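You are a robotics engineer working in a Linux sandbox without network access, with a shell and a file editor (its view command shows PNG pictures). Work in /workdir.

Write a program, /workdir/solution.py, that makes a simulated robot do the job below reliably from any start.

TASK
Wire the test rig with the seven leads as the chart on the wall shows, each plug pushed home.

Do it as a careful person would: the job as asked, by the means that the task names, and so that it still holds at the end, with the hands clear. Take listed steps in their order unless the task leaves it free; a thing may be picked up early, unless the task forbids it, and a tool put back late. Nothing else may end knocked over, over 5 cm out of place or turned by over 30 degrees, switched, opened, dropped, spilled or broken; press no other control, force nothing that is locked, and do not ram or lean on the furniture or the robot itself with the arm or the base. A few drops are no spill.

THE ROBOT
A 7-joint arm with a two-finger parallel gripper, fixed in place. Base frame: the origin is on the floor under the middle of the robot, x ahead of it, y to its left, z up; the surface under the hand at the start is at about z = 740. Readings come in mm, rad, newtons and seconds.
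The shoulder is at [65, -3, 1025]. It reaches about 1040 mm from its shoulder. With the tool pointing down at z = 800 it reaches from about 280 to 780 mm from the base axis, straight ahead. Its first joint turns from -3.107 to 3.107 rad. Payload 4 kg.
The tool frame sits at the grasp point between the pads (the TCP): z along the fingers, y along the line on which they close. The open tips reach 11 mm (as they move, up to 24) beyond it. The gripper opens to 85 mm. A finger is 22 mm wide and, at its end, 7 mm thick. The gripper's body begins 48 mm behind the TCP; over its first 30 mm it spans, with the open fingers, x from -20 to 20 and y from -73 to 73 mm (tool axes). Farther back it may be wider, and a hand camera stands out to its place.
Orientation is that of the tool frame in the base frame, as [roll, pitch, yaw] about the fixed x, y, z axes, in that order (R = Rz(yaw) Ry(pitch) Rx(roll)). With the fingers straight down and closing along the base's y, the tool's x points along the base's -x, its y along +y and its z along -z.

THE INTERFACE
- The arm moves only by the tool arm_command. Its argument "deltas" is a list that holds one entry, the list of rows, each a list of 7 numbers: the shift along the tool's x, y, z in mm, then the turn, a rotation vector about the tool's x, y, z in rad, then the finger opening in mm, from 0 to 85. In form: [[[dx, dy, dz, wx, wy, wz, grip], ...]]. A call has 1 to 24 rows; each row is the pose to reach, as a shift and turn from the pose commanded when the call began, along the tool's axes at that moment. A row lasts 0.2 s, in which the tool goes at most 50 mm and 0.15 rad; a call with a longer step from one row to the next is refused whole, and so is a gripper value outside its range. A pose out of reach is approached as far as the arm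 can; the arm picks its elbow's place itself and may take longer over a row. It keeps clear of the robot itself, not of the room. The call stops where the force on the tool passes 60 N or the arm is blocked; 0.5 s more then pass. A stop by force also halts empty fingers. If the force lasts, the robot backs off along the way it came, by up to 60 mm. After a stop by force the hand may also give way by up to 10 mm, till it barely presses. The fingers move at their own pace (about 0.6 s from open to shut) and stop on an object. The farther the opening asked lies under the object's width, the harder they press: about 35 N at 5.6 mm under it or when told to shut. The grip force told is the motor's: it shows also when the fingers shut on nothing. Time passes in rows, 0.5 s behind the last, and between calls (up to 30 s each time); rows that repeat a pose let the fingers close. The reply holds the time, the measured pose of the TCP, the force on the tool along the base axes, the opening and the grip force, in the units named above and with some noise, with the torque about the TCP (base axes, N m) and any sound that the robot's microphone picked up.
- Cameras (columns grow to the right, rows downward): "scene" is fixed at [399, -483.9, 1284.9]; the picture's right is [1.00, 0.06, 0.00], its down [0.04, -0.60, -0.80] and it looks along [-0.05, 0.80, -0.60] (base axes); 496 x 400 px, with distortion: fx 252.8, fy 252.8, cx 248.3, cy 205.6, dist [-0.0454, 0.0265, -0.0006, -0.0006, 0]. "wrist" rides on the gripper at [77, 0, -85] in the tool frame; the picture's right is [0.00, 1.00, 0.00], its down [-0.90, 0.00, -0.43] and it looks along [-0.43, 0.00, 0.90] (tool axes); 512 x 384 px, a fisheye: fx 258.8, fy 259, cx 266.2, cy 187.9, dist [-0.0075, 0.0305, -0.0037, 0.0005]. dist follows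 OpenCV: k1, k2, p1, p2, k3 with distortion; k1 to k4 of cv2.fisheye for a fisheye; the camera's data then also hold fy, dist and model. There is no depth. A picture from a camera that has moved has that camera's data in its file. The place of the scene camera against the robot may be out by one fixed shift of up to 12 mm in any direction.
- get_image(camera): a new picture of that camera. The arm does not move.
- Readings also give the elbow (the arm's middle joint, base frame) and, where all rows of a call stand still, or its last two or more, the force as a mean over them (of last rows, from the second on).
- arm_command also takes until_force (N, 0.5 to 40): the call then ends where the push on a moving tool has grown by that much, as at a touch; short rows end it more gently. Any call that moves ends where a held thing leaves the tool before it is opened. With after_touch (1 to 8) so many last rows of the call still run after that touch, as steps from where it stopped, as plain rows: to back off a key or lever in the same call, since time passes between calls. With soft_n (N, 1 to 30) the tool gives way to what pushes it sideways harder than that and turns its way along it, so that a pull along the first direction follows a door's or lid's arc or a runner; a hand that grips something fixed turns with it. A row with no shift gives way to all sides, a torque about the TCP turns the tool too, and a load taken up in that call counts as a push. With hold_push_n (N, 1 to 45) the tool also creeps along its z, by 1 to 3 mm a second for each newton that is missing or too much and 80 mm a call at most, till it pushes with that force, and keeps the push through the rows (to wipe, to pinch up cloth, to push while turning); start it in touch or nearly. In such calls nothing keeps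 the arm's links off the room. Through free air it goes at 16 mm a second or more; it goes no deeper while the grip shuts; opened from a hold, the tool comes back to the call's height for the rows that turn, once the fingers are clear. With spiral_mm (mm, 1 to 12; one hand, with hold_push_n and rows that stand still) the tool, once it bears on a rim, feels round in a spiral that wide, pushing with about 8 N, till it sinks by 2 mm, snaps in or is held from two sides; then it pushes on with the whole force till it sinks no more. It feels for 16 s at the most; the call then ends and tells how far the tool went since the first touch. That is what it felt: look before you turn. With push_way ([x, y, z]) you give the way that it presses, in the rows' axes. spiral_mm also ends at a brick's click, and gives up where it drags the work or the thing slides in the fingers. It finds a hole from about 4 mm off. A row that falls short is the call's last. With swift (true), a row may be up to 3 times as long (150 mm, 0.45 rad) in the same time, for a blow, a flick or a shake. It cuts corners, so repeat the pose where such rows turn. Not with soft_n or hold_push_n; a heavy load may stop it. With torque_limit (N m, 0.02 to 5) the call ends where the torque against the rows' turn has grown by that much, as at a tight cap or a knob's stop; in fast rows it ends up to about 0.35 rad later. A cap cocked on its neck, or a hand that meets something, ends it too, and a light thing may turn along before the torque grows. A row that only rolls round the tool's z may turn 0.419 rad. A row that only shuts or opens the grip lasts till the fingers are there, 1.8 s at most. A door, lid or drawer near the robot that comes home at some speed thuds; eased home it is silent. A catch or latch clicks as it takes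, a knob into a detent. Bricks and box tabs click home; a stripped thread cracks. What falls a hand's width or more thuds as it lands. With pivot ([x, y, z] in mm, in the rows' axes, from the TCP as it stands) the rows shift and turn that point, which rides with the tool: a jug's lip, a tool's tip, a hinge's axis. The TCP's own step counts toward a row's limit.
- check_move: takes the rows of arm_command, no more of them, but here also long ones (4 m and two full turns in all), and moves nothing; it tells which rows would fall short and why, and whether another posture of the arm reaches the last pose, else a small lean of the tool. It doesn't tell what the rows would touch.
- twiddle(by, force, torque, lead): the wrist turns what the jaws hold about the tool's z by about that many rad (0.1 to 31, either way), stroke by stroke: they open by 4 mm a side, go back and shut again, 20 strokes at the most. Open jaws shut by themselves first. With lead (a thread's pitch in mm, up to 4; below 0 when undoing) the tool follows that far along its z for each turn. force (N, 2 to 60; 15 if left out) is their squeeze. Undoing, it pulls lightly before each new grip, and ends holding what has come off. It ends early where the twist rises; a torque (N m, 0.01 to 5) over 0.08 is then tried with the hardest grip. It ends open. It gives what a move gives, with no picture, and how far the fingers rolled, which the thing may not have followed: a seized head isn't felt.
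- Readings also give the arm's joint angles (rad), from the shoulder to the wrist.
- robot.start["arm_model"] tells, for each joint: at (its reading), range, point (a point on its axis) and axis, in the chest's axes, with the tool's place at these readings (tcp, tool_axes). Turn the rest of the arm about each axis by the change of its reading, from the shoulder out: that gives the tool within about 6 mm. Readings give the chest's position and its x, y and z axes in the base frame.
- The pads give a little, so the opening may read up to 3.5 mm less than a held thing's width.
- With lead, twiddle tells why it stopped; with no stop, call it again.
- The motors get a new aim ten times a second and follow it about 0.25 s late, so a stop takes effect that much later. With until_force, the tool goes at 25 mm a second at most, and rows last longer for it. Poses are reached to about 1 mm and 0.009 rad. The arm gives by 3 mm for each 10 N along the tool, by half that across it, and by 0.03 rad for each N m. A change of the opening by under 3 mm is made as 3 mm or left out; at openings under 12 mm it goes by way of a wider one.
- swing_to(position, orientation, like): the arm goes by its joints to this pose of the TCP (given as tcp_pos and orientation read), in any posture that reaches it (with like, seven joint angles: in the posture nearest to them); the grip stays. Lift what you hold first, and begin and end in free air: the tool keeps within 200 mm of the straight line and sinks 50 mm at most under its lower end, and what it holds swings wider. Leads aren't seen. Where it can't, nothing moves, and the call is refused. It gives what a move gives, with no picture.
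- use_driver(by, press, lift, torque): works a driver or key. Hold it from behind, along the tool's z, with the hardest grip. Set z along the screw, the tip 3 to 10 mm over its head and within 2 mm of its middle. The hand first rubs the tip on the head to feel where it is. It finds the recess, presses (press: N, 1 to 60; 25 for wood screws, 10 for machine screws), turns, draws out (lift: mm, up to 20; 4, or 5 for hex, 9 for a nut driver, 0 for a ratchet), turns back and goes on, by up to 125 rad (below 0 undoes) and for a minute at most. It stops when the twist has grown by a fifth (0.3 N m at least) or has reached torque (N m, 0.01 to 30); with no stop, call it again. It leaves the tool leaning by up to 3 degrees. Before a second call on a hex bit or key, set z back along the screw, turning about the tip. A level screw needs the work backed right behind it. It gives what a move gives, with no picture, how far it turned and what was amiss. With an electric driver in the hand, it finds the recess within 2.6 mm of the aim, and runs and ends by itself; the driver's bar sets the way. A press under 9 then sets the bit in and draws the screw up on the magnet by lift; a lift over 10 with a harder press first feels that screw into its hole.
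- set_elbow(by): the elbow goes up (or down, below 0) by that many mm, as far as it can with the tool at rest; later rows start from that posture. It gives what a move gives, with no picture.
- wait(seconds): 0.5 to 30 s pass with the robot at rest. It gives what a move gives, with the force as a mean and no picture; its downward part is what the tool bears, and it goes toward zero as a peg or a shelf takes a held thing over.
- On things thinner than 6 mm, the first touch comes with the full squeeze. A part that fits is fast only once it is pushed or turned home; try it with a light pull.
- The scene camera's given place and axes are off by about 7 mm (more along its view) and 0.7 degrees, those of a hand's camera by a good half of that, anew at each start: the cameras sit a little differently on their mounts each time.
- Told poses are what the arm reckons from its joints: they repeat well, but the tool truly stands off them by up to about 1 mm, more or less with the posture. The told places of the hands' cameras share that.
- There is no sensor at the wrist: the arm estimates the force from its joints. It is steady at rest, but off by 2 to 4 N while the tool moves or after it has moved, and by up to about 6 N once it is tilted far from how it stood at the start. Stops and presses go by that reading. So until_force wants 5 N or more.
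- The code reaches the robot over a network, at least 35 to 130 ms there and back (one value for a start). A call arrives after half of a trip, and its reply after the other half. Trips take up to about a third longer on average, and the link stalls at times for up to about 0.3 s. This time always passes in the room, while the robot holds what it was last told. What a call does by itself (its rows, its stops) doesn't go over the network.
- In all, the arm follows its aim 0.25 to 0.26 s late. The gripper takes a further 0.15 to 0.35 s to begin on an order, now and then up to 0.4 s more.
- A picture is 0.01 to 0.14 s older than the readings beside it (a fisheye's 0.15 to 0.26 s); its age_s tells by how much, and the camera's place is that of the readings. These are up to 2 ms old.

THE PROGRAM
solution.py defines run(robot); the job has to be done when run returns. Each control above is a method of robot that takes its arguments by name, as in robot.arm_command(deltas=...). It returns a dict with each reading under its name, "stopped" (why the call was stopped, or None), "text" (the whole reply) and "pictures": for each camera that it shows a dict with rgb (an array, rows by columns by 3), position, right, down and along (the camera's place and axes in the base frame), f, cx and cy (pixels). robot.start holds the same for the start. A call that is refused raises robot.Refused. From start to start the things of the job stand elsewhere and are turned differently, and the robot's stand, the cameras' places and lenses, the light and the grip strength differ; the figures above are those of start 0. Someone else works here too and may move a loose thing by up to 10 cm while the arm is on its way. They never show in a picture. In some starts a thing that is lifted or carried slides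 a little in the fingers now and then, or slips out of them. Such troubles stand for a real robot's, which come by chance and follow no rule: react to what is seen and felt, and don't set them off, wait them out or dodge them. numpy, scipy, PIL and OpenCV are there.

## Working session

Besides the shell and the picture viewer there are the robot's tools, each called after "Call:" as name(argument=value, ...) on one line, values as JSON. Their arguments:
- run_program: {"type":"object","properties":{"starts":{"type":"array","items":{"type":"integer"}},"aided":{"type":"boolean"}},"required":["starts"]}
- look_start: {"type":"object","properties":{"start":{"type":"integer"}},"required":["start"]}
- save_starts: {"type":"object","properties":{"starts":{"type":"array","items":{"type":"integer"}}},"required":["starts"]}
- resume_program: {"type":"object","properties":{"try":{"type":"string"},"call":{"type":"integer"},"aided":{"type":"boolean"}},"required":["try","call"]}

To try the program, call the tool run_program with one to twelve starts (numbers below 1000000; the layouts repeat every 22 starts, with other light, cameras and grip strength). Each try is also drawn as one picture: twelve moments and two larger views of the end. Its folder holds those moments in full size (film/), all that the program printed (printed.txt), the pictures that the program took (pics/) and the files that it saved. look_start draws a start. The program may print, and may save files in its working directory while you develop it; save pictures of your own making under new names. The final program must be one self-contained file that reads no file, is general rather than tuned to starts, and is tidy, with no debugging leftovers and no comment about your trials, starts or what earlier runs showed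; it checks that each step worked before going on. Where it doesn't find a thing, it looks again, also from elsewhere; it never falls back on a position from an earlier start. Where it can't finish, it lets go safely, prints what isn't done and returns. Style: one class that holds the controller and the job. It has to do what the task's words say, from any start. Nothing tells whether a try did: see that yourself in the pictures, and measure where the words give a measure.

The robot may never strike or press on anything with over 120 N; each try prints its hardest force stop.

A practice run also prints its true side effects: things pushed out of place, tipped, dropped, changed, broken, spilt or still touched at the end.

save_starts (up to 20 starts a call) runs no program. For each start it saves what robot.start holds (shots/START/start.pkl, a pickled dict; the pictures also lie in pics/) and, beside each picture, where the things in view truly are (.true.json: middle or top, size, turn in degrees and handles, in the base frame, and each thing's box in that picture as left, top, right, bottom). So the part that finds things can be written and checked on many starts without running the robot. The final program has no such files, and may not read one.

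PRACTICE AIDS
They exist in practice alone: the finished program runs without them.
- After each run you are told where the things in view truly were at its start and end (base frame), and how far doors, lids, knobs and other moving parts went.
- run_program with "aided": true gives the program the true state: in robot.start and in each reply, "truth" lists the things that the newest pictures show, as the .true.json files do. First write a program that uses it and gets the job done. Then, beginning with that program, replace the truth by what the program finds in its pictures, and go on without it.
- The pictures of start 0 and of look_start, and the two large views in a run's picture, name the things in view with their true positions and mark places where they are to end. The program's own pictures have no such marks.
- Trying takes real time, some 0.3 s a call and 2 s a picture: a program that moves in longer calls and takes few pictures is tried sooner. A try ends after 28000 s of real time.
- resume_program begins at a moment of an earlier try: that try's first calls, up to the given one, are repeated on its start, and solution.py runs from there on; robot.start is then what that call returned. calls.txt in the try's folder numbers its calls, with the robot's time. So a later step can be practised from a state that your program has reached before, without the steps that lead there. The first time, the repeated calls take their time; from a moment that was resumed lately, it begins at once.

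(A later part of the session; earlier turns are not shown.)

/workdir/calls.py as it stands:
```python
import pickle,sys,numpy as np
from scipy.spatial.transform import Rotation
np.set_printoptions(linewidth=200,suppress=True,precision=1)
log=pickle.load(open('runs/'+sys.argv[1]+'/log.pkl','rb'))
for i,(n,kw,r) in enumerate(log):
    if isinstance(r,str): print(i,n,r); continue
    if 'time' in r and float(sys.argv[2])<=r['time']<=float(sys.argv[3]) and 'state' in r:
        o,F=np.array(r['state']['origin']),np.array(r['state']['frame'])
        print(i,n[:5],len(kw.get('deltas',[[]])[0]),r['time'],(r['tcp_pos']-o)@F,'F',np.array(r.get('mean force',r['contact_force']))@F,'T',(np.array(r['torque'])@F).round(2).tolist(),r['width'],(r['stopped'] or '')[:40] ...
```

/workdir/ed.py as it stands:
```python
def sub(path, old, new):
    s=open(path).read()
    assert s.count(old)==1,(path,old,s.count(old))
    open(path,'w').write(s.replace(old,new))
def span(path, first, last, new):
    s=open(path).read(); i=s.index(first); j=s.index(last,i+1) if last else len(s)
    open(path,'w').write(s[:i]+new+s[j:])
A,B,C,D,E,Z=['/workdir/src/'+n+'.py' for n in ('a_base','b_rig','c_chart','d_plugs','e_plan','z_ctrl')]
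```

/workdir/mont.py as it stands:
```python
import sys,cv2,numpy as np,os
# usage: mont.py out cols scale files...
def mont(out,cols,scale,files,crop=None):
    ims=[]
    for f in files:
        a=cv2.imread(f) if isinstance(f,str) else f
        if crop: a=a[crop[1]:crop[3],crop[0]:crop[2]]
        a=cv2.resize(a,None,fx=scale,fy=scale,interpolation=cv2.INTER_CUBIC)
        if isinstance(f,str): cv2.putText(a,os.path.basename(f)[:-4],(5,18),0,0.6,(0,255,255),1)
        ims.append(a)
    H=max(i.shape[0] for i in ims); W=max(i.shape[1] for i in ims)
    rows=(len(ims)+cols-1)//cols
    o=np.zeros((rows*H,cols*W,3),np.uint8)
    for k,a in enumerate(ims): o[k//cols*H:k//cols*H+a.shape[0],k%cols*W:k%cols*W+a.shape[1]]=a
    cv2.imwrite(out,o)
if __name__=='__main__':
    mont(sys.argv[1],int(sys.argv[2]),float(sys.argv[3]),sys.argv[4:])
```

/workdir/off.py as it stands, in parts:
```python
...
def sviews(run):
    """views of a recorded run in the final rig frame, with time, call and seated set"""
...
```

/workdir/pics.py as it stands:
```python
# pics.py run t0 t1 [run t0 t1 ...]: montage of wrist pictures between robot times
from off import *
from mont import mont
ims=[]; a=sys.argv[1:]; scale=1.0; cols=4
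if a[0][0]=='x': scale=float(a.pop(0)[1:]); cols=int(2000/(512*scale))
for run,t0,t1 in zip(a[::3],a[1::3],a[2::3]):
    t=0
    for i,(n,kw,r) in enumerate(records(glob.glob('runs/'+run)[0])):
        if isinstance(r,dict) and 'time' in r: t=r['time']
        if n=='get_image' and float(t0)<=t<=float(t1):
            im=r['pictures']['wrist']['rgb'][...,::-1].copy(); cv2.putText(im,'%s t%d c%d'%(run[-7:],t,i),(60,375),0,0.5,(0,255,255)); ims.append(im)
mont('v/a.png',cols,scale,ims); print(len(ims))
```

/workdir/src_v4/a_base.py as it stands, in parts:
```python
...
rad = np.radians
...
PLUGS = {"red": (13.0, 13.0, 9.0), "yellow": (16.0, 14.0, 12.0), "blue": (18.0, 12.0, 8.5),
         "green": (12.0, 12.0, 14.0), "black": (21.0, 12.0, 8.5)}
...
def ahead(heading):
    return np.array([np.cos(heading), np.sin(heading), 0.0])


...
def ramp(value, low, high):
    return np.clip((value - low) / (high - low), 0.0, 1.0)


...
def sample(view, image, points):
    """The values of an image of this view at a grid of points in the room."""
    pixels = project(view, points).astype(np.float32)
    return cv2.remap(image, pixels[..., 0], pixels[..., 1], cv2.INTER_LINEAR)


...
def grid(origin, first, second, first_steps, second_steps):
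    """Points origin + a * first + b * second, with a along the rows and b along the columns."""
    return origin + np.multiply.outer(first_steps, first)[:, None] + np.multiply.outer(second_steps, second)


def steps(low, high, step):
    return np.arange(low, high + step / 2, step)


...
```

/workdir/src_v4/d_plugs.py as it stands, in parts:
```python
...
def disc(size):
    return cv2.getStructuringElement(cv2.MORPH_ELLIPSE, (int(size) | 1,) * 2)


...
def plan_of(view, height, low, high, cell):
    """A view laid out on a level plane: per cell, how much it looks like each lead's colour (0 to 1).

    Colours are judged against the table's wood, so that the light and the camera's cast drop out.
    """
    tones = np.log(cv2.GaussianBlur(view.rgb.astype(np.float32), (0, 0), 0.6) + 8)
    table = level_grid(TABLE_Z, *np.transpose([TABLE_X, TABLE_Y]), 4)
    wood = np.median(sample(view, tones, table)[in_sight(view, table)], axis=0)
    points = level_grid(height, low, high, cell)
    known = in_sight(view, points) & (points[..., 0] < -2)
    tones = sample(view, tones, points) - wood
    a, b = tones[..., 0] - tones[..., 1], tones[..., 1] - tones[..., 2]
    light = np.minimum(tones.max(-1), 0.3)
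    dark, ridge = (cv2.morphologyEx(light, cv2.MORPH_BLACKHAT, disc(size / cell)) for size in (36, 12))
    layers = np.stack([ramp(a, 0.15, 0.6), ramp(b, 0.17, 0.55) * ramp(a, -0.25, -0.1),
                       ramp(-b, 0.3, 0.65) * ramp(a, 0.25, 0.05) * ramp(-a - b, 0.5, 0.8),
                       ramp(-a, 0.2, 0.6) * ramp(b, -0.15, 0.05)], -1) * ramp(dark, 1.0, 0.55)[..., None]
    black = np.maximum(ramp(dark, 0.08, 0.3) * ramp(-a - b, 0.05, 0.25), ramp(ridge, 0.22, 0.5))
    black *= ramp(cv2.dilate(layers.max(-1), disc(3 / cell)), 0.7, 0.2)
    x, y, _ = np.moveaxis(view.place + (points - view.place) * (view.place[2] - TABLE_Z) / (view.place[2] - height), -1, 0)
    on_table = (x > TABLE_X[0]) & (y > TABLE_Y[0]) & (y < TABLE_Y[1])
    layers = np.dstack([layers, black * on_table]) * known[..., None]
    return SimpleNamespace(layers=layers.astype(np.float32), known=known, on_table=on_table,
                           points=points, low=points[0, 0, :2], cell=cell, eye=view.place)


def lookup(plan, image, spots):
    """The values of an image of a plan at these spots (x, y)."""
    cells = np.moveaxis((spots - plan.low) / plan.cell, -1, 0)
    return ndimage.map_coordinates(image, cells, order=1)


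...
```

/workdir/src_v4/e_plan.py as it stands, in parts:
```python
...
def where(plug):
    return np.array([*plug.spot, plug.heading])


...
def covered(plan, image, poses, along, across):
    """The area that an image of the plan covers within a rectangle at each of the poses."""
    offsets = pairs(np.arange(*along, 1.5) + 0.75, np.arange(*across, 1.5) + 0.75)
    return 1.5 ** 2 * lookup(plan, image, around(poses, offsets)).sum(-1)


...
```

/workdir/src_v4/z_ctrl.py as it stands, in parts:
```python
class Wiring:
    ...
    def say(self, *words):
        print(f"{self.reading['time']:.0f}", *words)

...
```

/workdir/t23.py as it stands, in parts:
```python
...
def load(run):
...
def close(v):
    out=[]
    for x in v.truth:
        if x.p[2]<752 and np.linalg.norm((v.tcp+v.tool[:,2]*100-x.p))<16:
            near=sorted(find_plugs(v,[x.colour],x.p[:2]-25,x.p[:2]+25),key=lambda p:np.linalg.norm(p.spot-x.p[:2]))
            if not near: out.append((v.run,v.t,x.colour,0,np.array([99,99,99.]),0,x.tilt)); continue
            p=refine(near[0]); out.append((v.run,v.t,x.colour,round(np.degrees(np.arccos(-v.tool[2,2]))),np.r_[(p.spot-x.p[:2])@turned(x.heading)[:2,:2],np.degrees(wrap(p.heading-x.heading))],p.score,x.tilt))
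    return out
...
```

View /workdir/v/a.png

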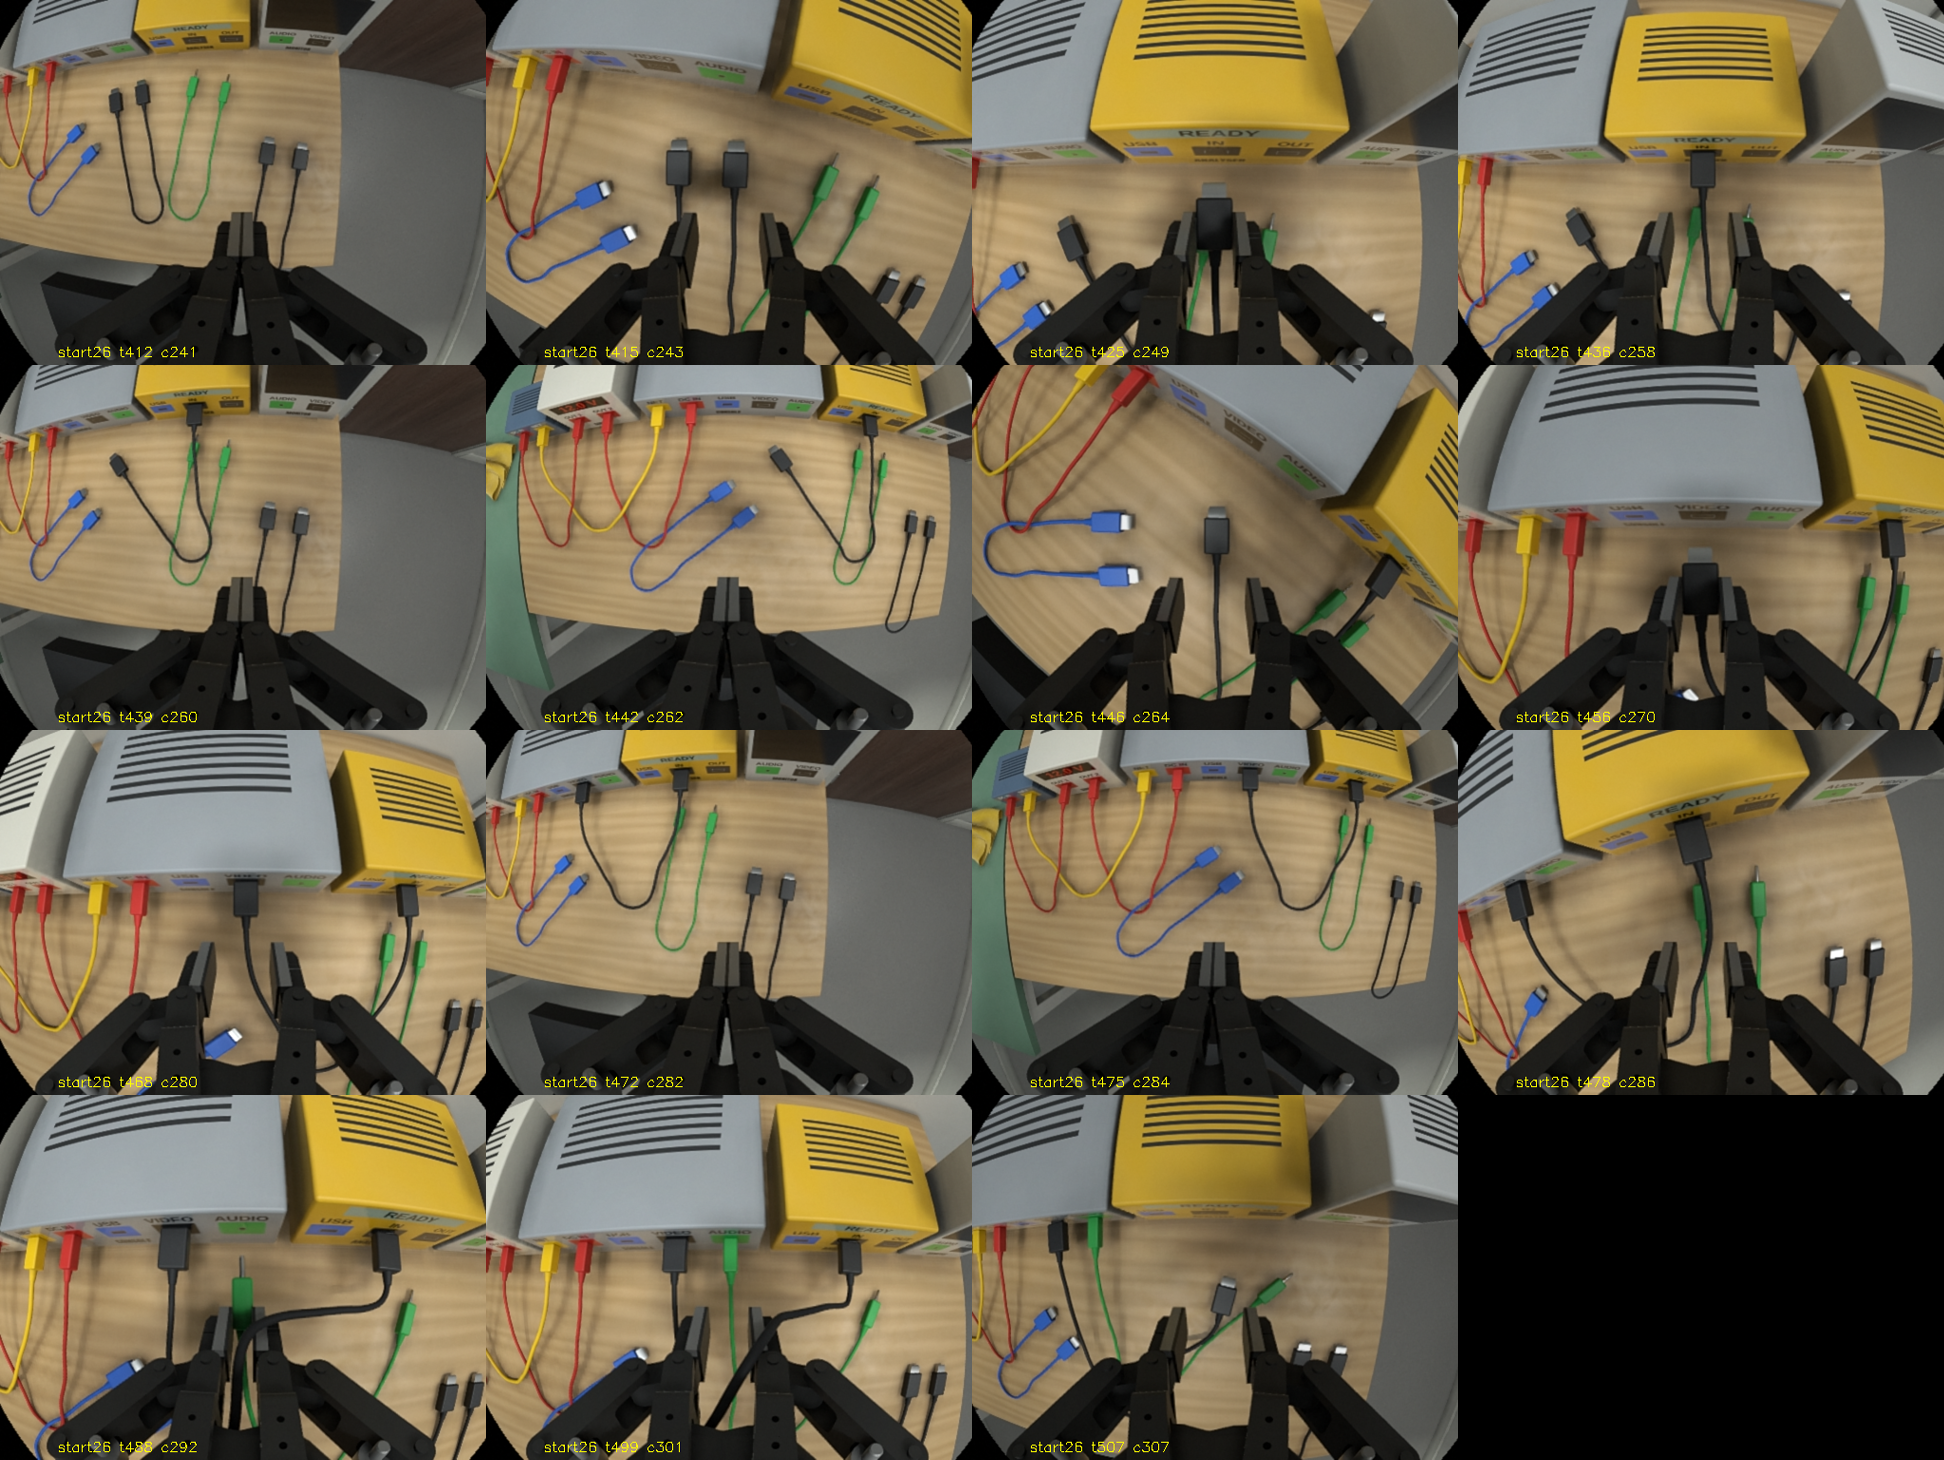

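```bash
cd /workdir && python3 pics.py x0.95 016_start14 399 462 016_start14 540 575 016_start14 609 622; python3 calls.py 016_start14 446 470 | cut -c1-150;  python3 calls.py 016_start14 528 556 | cut -c1-150; python3 - <<'E'
import pickle,glob
for run in sorted(glob.glob('/workdir/runs/016*')):
    log=pickle.load(open(run+'/log.pkl','rb'))
    print(run[-7:],[(r['time'],kw.get('until_force'),[l for l in r['text'].split('\n') if l.startswith('heard')]) for n,kw,r in log if isinstance(r,dict) and 'text' in r and (kw.get('until_force')==22 or ('heard' in r['text'] and 'heard: snap' not in r['text']))])
E
```

```text
19
287 arm_c 7 446.7 [-203.7 -270.3  977.8] F [-0.9  1.2  1.2] T [-0.23, -0.02, -0.02] 0.0  
289 arm_c 7 449.5 [ -85.9 -176.1  836.1] F [-0.3 -0.4 -0.1] T [-0.08, -0.25, -0.03] 25.9  
291 arm_c 1 450.7 [ -82.1 -176.8  824.2] F [-1.8  1.8 -0.6] T [-0.51, -0.45, 0.04] 25.9  
292 arm_c 2 453.4 [ -70.1 -185.5  770.2] F [-0.1  0.7  0.1] T [-0.33, -0.12, 0.08] 25.9  
293 arm_c 4 455.3 [ -70.6 -185.5  770.1] F [-0.5  0.6  0.1] T [-0.35, -0.13, 0.08] 12.2  
294 arm_c 4 456.7 [ -86.1 -174.6  830.4] F [-3.3  1.  -0.2] T [-0.21, -0.25, -0.15] 12.2  
295 arm_c 8 458.8 [-71.3 -87.4 823.7] F [-1.5  0.5  0.7] T [-0.21, -0.3, -0.17] 12.2  
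297 arm_c 5 460.4 [-51.8 -87.6 803. ] F [-0.7  0.6  1. ] T [-0.42, -0.14, -0.05] 12.2  
298 arm_c 7 462.3 [-37.4 -86.5 804. ] F [-8.4  2.4  2. ] T [-0.39, -0.33, -0.04] 12.2  
299 arm_c 3 463.5 [-36.3 -86.5 804. ] F [-13.1  -0.    4. ] T [-0.19, -0.22, -0.02] 12.2  
300 arm_c 4 464.8 [-35.8 -86.5 804.2] F [-16.6   0.9   2.4] T [-0.3, -0.14, -0.06] 12.2  
301 arm_c 3 465.9 [-35.1 -86.6 804. ] F [-20.6   0.6   1.3] T [-0.28, -0.07, -0.08] 12.2  
302 arm_c 3 467.1 [-34.6 -86.6 804. ] F [-27.   1.   2.] T [-0.37, -0.01, -0.06] 12.2  
303 arm_c 3 468.2 [-34.5 -86.5 804.1] F [-27.4   1.8   2.8] T [-0.47, 0.19, -0.13] 12.2  
304 arm_c 4 469.6 [-34.4 -86.6 804.1] F [-28.8  -2.    3.2] T [-0.25, 0.13, -0.08] 12.2  
344 arm_c 4 528.3 [-50.2 -87.4 791.1] F [-22.2   0.2   3.7] T [-0.35, 0.14, -0.02] 12.2  
345 arm_c 3 529.5 [-64.3 -86.9 792.6] F [-0.9  0.9  0.3] T [-0.13, -0.09, -0.21] 12.2  
346 arm_c 5 531.1 [-52.  -84.4 802.5] F [-1.3  0.9  0.5] T [-0.53, -0.28, -0.15] 12.2  
347 arm_c 7 533.0 [-43.2 -84.2 803.2] F [-17.    0.7   4.7] T [-0.35, -0.19, -0.01] 12.2  
348 arm_c 4 534.4 [-43.1 -84.2 803.4] F [-24.    1.3   6.9] T [-0.3, -0.08, -0.04] 12.2  
349 arm_c 3 535.5 [-57.9 -83.8 804.2] F [-1.6  0.4  0. ] T [-0.06, -0.29, 0.02] 12.2  
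350 arm_c 3 536.7 [-52.2 -90.2 802.6] F [-1.6  1.5  0.9] T [-0.57, -0.4, 0.03] 12.2  
351 arm_c 7 538.6 [-43.1 -90.4 802.9] F [-15.9   1.4   3.1] T [-0.4, -0.16, 0.06] 12.2  
352 arm_c 4 539.9 [-43.1 -90.5 802.8] F [-21.9   0.8   3.7] T [-0.23, 0.12, 0.1] 12.2  
353 arm_c 4 541.3 [-43.  -90.5 802.9] F [-25.3   0.8   2.5] T [-0.25, 0.29, 0.03] 12.2  
354 arm_c 4 542.6 [-57.9 -90.3 804.8] F [-1.2  1.1  0.5] T [-0.26, -0.22, 0.02] 12.2  
355 arm_c 2 543.5 [-83.3 -90.2 824.2] F [-1.3 -0.4  0.5] T [-0.08, -0.33, -0.15] 12.2  
356 arm_c 6 545.3 [ -85.8 -173.9  829.7] F [-0.4  2.9  1.5] T [-0.5, -0.08, -0.13] 12.2  
357 arm_c 2 548.5 [ -85.4 -174.3  772.6] F [-2.6  2.1  2.5] T [-0.3, -0.37, 0.02] 12.2 stopped in row 2: the force on the tool  
358 arm_c 4 550.2 [ -85.4 -174.3  772.7] F [-2.5  1.9  2.1] T [-0.27, -0.37, 0.03] 21.8  
359 arm_c 3 551.4 [-101.1 -162.5  845. ] F [-2.4  0.7  1.3] T [-0.27, -0.48, -0.02] 22.1  
360 arm_c 8 553.9 [-203.5 -269.7  978.8] F [-0.7  1.9  0.1] T [-0.52, -0.24, 0.0] 0.0  
362 arm_c 6 556.0 [ -78.8 -206.5  883.5] F [-0.9  2.  -0.4] T [-0.52, -0.3, -0.09] 0.0  
start14 [(181.0, 22, []), (553.9, None, ['heard: pop']), (755.0, 22, [])]
start15 []
start18 []
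start19 [(106.6, 22, [])]
start21 []
start23 []
start24 []
start26 [(502.3, None, ['heard: pop']), (529.6, 22, [])]
```

View /workdir/v/a.png

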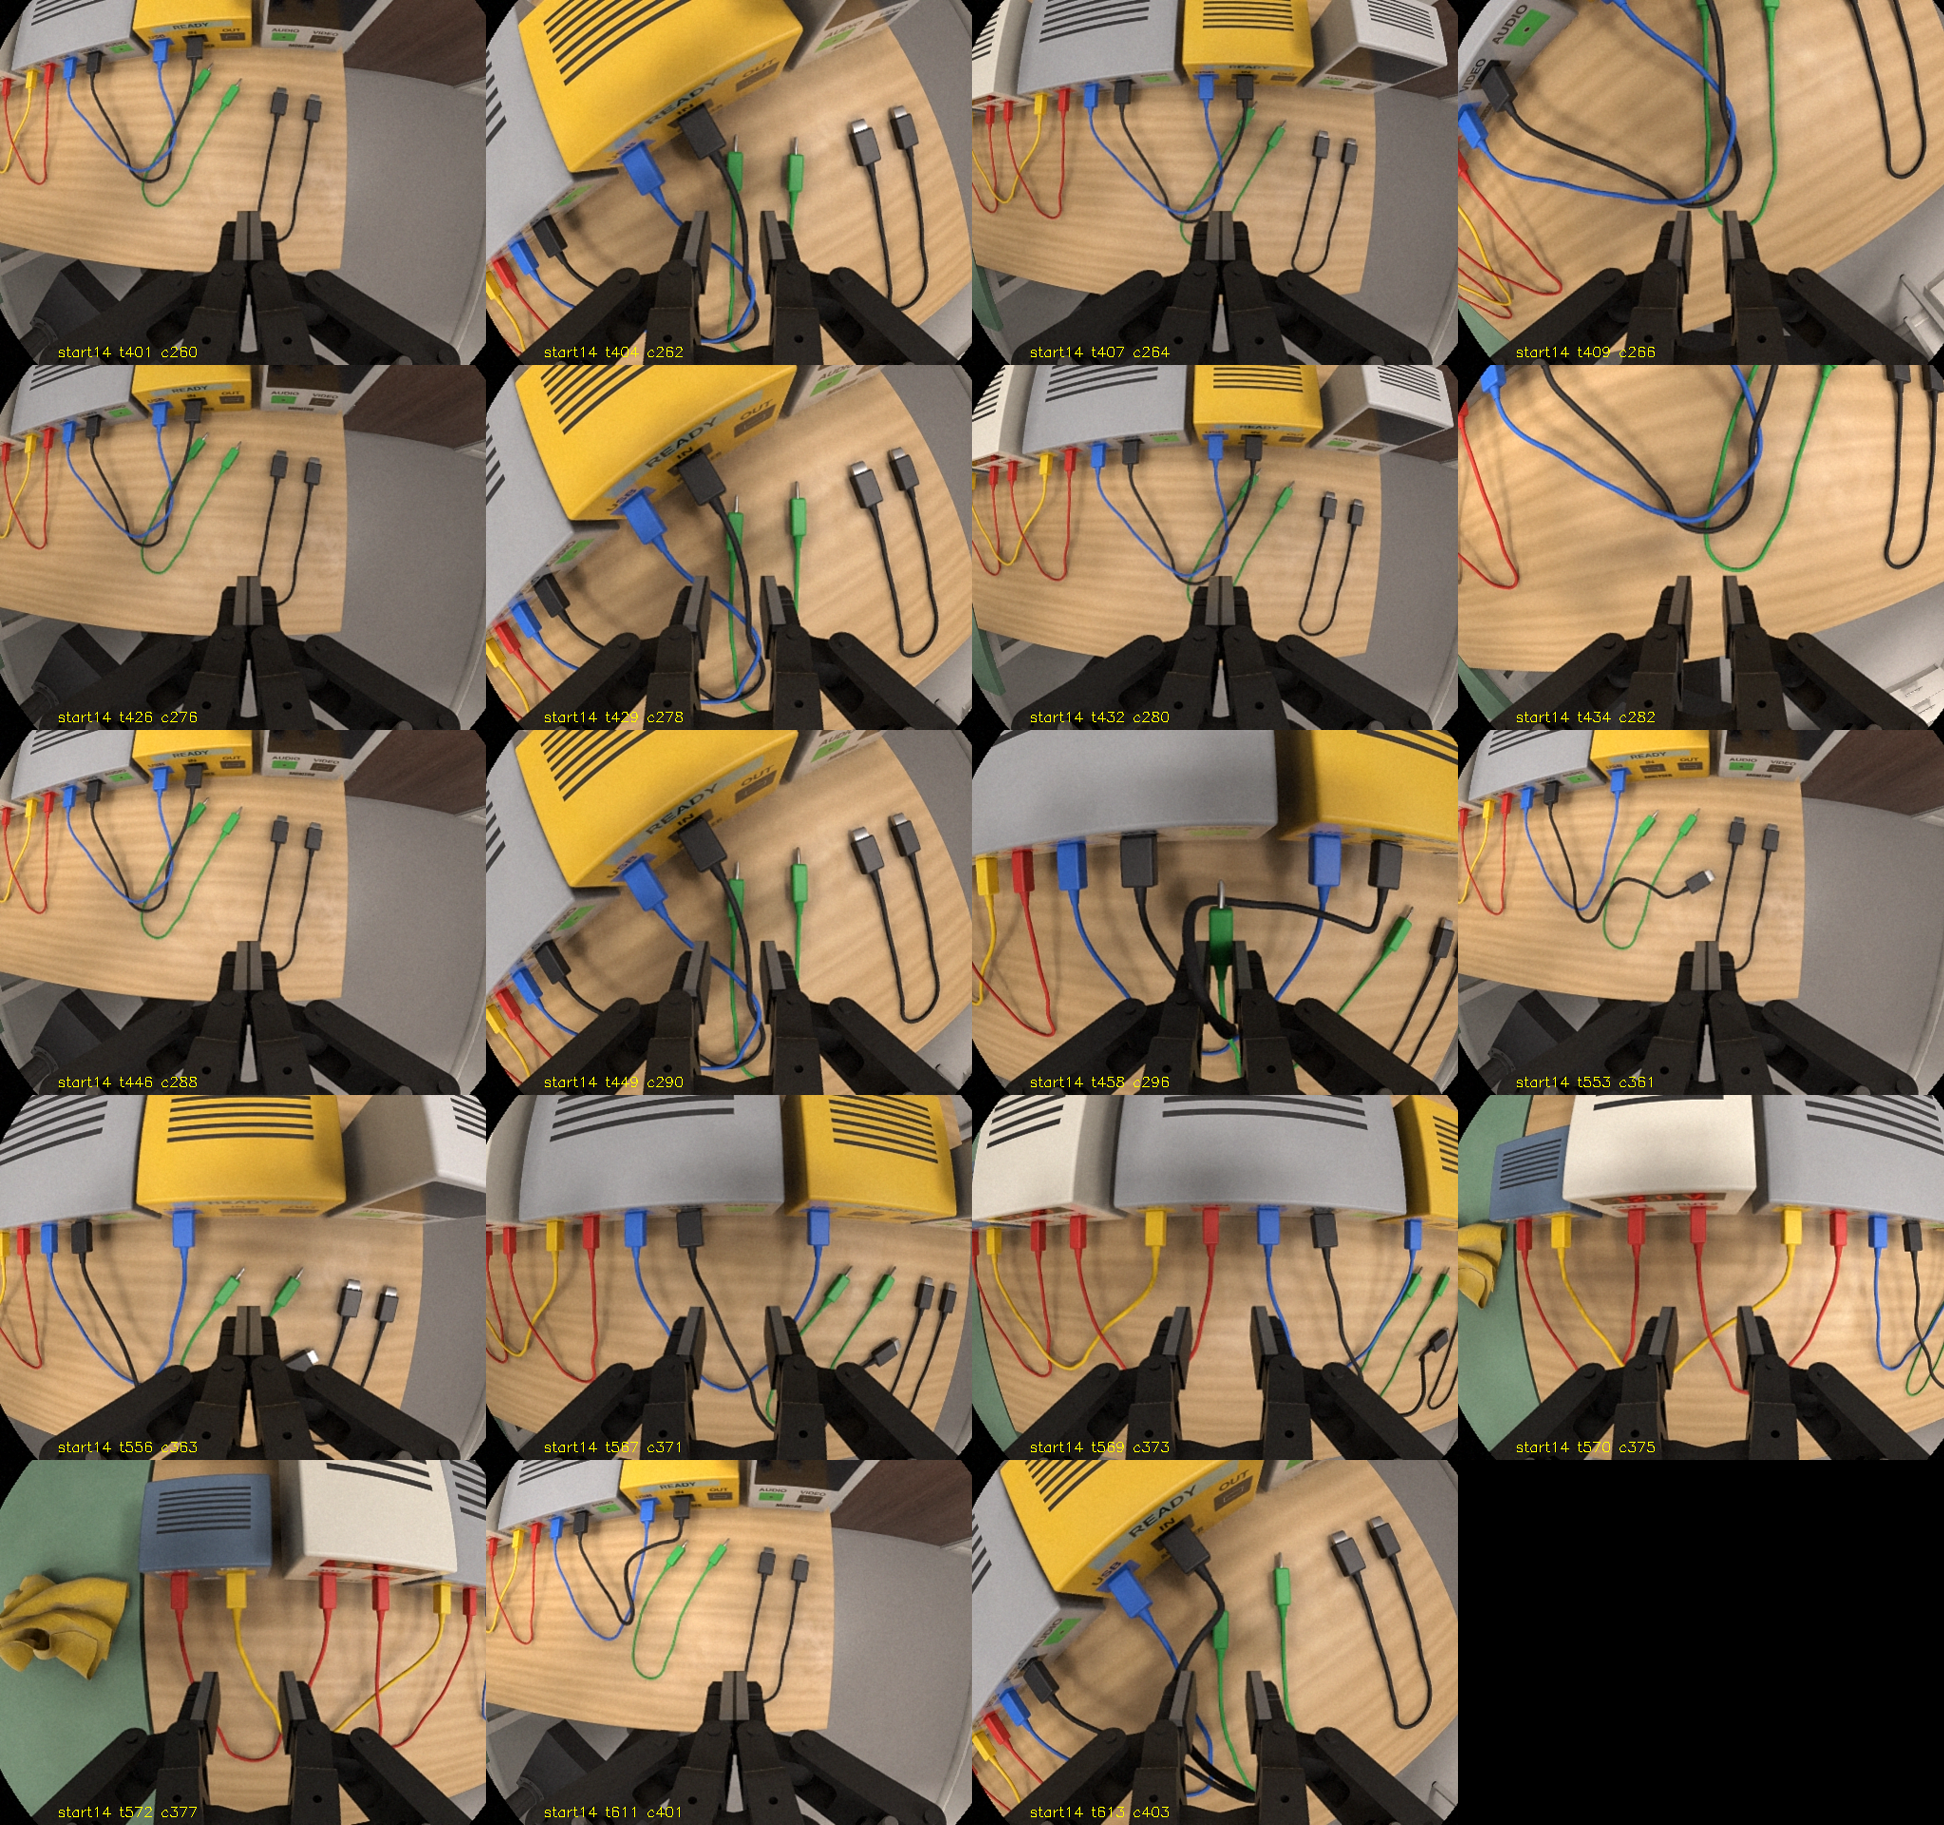

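```bash
cd /workdir && cat > closeviews.py <<'E'
# caches the close views of logged runs with the plug that was found
from off import *
import re,os
def cases(run):
    f='runs/%s/close.pkl'%run
    if os.path.exists(f): return pickle.load(open(f,'rb'))
    V=sviews('runs/'+run); out=[]
    for l in open((glob.glob('runs/'+run+'/say.txt')+['runs/'+run+'/printed.txt'])[0]):
        if '== socket' in l: col=l.split()[4]; sock=int(l.split()[3])
        m=re.match(r'(\d+) plug \[\s*(\S+)\s+(\S+)\s*\] (\S+) (.*)',l)
        if not m or int(m[1])>900: continue
        v=min([v for v in V if v.t<int(m[1])+0.6],key=lambda v:abs(v.t-float(m[1])))
        out.append(SimpleNamespace(colour=col,spot=np.array([float(m[2]),float(m[3])]),heading=rad(float(m[4])),view=v,score=1,socket=sock,run=run,t=int(m[1]),old=eval(m[5])))
    pickle.dump(out,open(f,'wb')); return out
def allcases(*pats): return [c for p in pats for r in sorted(glob.glob('runs/'+p)) for c in cases(r[5:])]
def crop(plug,k=2.5,front=50,back=-90,side=45):
    h=plug.heading; G=grid(np.r_[plug.spot,744],ahead(h),ahead(h+np.pi/2),steps(front,back,-1/k),steps(side,-side,-1/k))
    return G,np.clip(sample(plug.view,plug.view.rgb,G)[...,::-1]*1.2,0,255).astype(np.uint8)
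E
cat > t30.py <<'E'
from closeviews import *
from mont import mont
C=[c for c in allcases('014*','016*') if c.colour!='black']; R=[]
for c in C:
    plan=plan_of(c.view,744,c.spot-110,c.spot+110,1.5); blk=plan.layers[...,4]
    G,im=crop(c); b=lookup(plan,blk,G[...,:2]); w=PLUGS[c.colour][0]
    a=covered(plan,blk,where(c),(-40,15),(-w/2-4,w/2+4)); R.append((a,c,im,b))
R.sort(key=lambda r:-r[0]); print(len(R),[round(r[0]) for r in R])
ims=[]
for a,c,im,b in R[:16]:
    cv2.putText(im,'%s t%d %d'%(c.run[9:],c.t,a),(3,15),0,0.5,(0,255,255)); ims+=[im,cv2.cvtColor((b*255).astype(np.uint8),cv2.COLOR_GRAY2BGR)]
mont('v/a.png',8,1,ims)
E
python3 t30.py
```

```text
162 [251, 228, 225, 215, 198, 185, 167, 153, 152, 149, 148, 138, 137, 134, 132, 124, 123, 121, 118, 116, 115, 115, 112, 110, 106, 103, 99, 98, 96, 92, 91, 91, 86, 85, 83, 82, 80, 79, 77, 65, 62, 62, 55, 52, 52, 51, 51, 50, 50, 49, 49, 47, 47, 46, 45, 44, 44, 43, 43, 42, 42, 42, 41, 41, 40, 40, 38, 38, 38, 38, 36, 36, 36, 35, 35, 34, 33, 32, 32, 31, 31, 30, 29, 28, 28, 28, 28, 27, 27, 26, 25, 24, 24, 24, 24, 23, 23, 23, 23, 21, 21, 21, 21, 21, 20, 20, 20, 20, 19, 19, 19, 19, 18, 18, 18, 17, 17, 17, 17, 16, 16, 16, 16, 16, 15, 15, 15, 15, 14, 14, 14, 14, 14, 14, 13, 13, 12, 11, 11, 10, 10, 10, 9, 9, 9, 9, 8, 8, 8, 8, 8, 8, 6, 5, 5, 5, 4, 4, 4, 3, 2, 2]
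```

View /workdir/v/a.png

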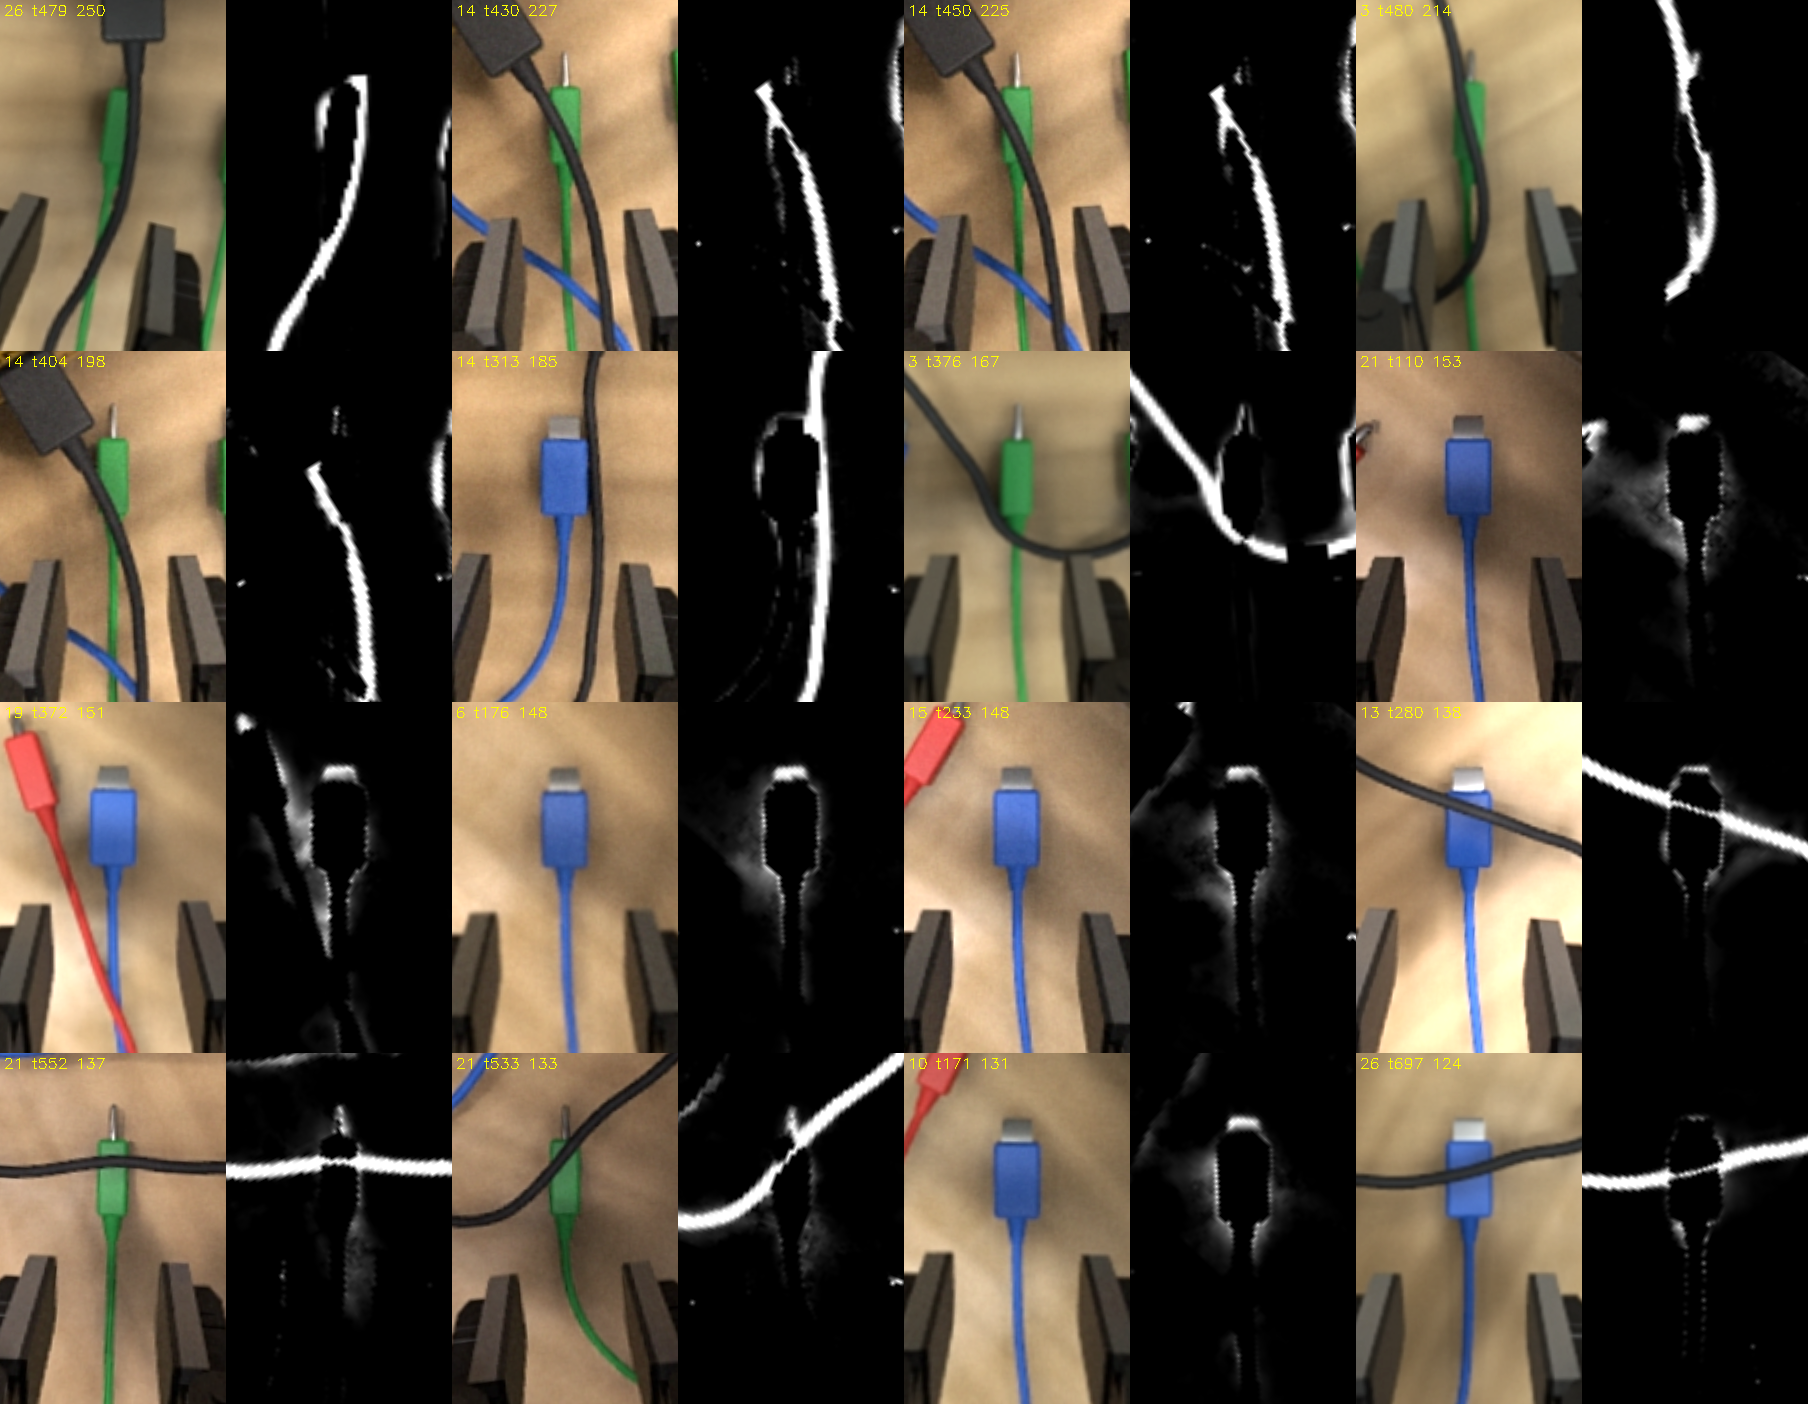

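```bash
cd /workdir && cat > e4.py <<'E'
from ed import *
sub(D,'''    black *= ramp(cv2.dilate(layers.max(-1), disc(3 / cell)), 0.7, 0.2)
''','''    black *= ramp(cv2.dilate(layers.max(-1), disc(3 / cell)), 0.7, 0.2)
    sooty = ramp(dark, 0.5, 0.75) * ramp(np.hypot(a + 0.2, b + 0.3), 0.55, 0.35)
''')
sub(D,'''known=known, on_table=on_table,
''','''sooty=sooty * known * on_table, known=known, on_table=on_table,
''')
E
python3 e4.py; python3 build.py; sed -i 's/blk=plan.layers\[...,4\]/blk=plan.sooty/' t30.py; python3 t30.py
```

```text
162 [209, 207, 201, 187, 182, 173, 157, 142, 138, 132, 131, 123, 112, 106, 106, 103, 86, 81, 80, 78, 76, 76, 75, 72, 71, 68, 63, 58, 57, 56, 54, 53, 51, 51, 48, 46, 46, 46, 44, 43, 42, 41, 38, 37, 34, 34, 34, 33, 30, 30, 30, 28, 27, 27, 26, 25, 25, 24, 24, 22, 22, 21, 21, 20, 19, 19, 19, 18, 18, 18, 17, 17, 17, 16, 16, 16, 14, 13, 12, 11, 11, 11, 11, 11, 10, 10, 10, 10, 9, 9, 8, 8, 8, 7, 7, 7, 6, 6, 6, 5, 5, 4, 4, 4, 4, 3, 3, 3, 3, 3, 3, 3, 2, 2, 2, 2, 2, 2, 2, 2, 2, 2, 2, 1, 1, 1, 1, 1, 1, 1, 1, 1, 1, 0, 0, 0, 0, 0, 0, 0, 0, 0, 0, 0, 0, 0, 0, 0, 0, 0, 0, 0, 0, 0, 0, 0, 0, 0, 0, 0, 0, 0]
```

View /workdir/v/a.png

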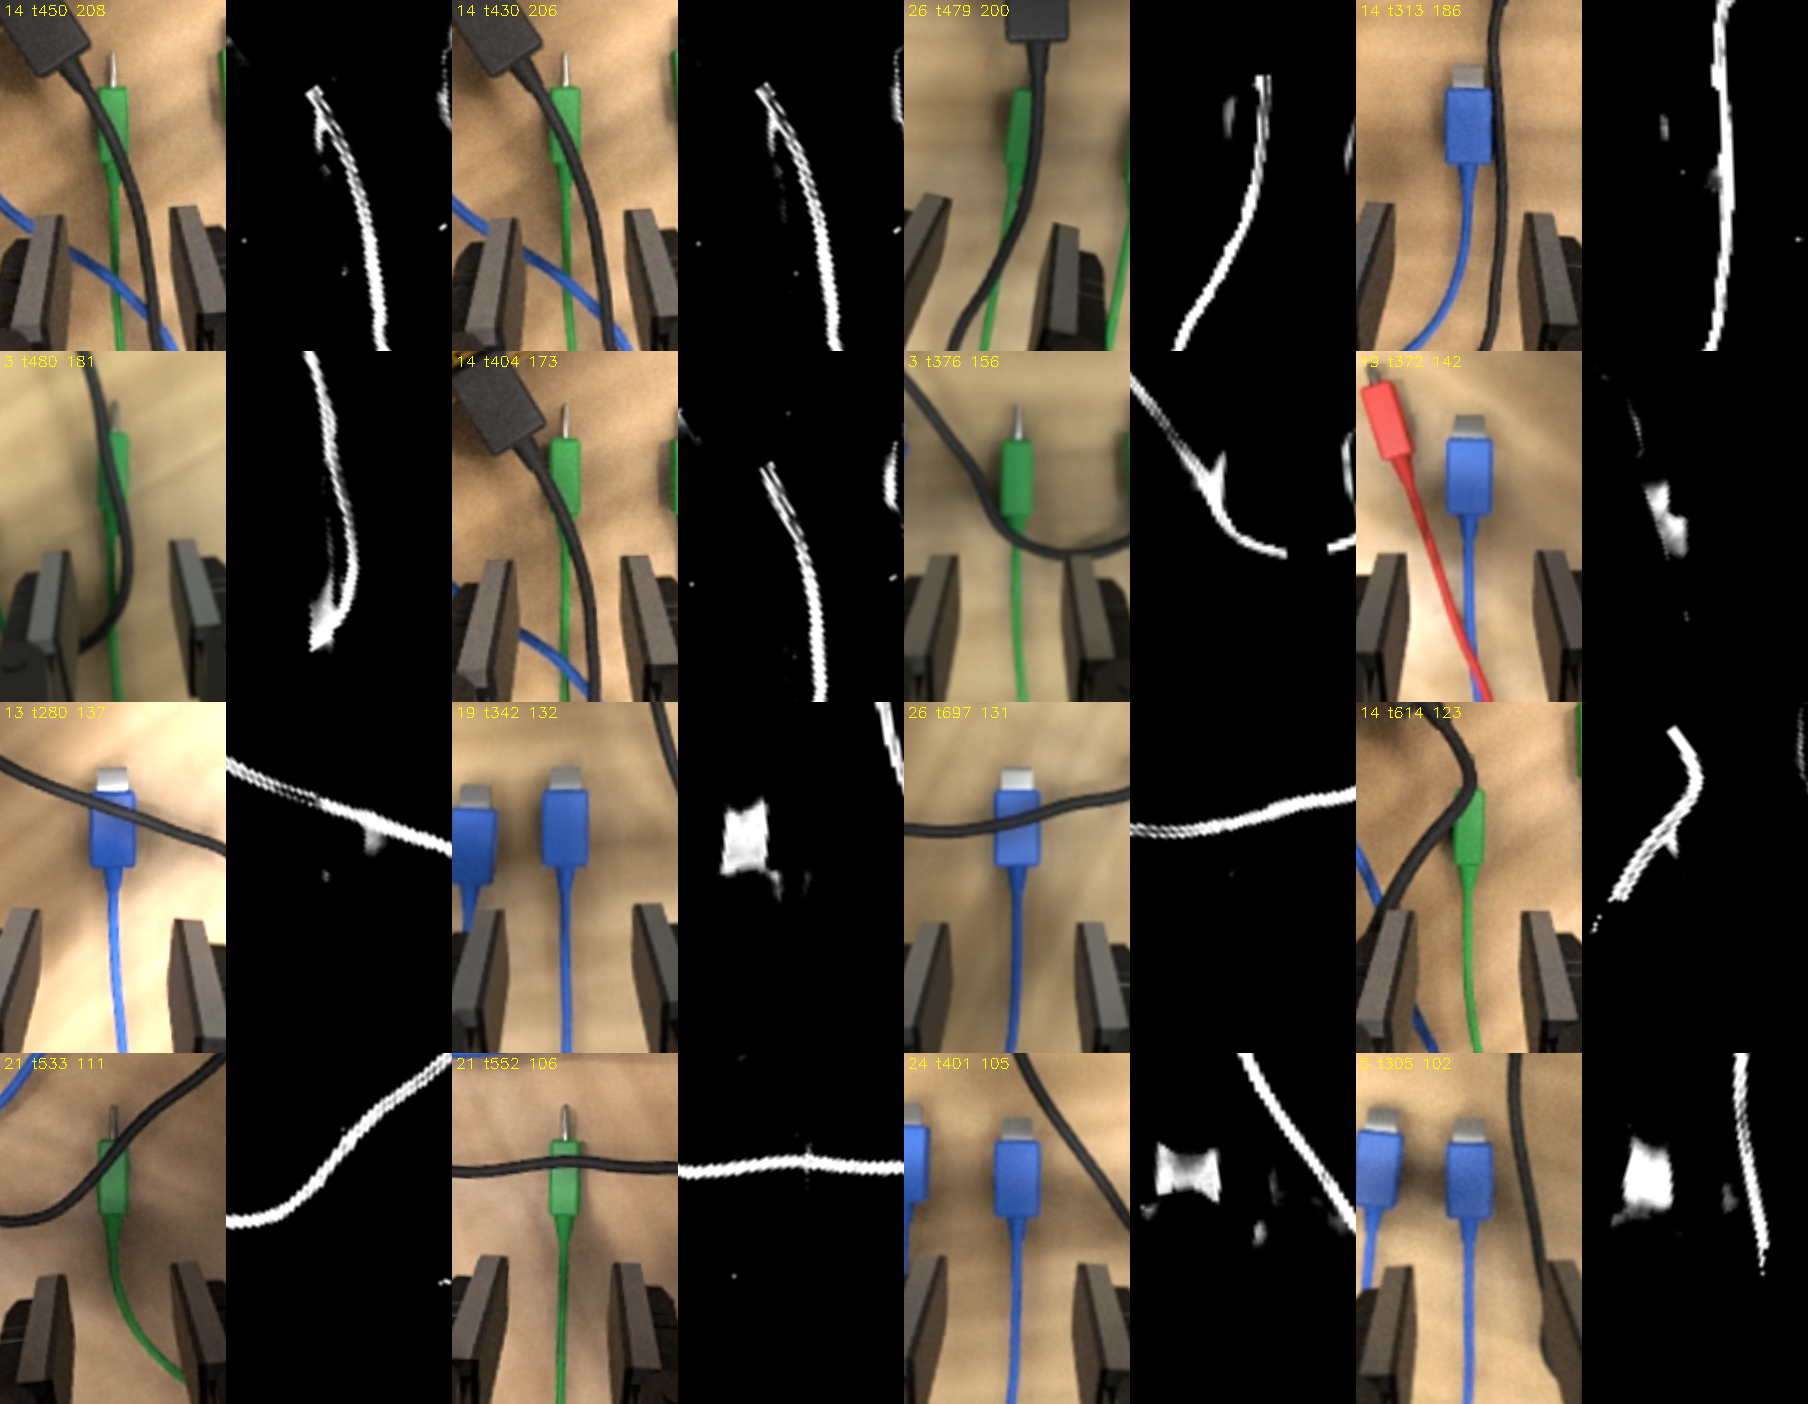

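```bash
cd /workdir && cat > e4.py <<'E'
from ed import *
span(D,'''    sooty = ramp(''','''    x, y, _ = np.moveaxis(view.place''','''    sooty = ramp(dark, 0.5, 0.75) * ramp(ridge, 0.25, 0.45) * ramp(-a - b, 0.05, 0.25) * ramp(np.hypot(a + 0.25, b + 0.35), 0.65, 0.45)
''')
E
python3 e4.py; python3 build.py; sed -i 's/R\[:16\]/R[:4]+R[8:20]/' t30.py; python3 t30.py
```

```text
162 [190, 169, 168, 158, 151, 141, 128, 120, 115, 110, 109, 101, 77, 57, 54, 26, 22, 19, 18, 11, 9, 7, 5, 4, 3, 3, 3, 2, 2, 2, 2, 2, 2, 2, 2, 2, 1, 1, 1, 1, 1, 1, 1, 1, 1, 1, 1, 1, 1, 1, 0, 0, 0, 0, 0, 0, 0, 0, 0, 0, 0, 0, 0, 0, 0, 0, 0, 0, 0, 0, 0, 0, 0, 0, 0, 0, 0, 0, 0, 0, 0, 0, 0, 0, 0, 0, 0, 0, 0, 0, 0, 0, 0, 0, 0, 0, 0, 0, 0, 0, 0, 0, 0, 0, 0, 0, 0, 0, 0, 0, 0, 0, 0, 0, 0, 0, 0, 0, 0, 0, 0, 0, 0, 0, 0, 0, 0, 0, 0, 0, 0, 0, 0, 0, 0, 0, 0, 0, 0, 0, 0, 0, 0, 0, 0, 0, 0, 0, 0, 0, 0, 0, 0, 0, 0, 0, 0, 0, 0, 0, 0, 0]
```

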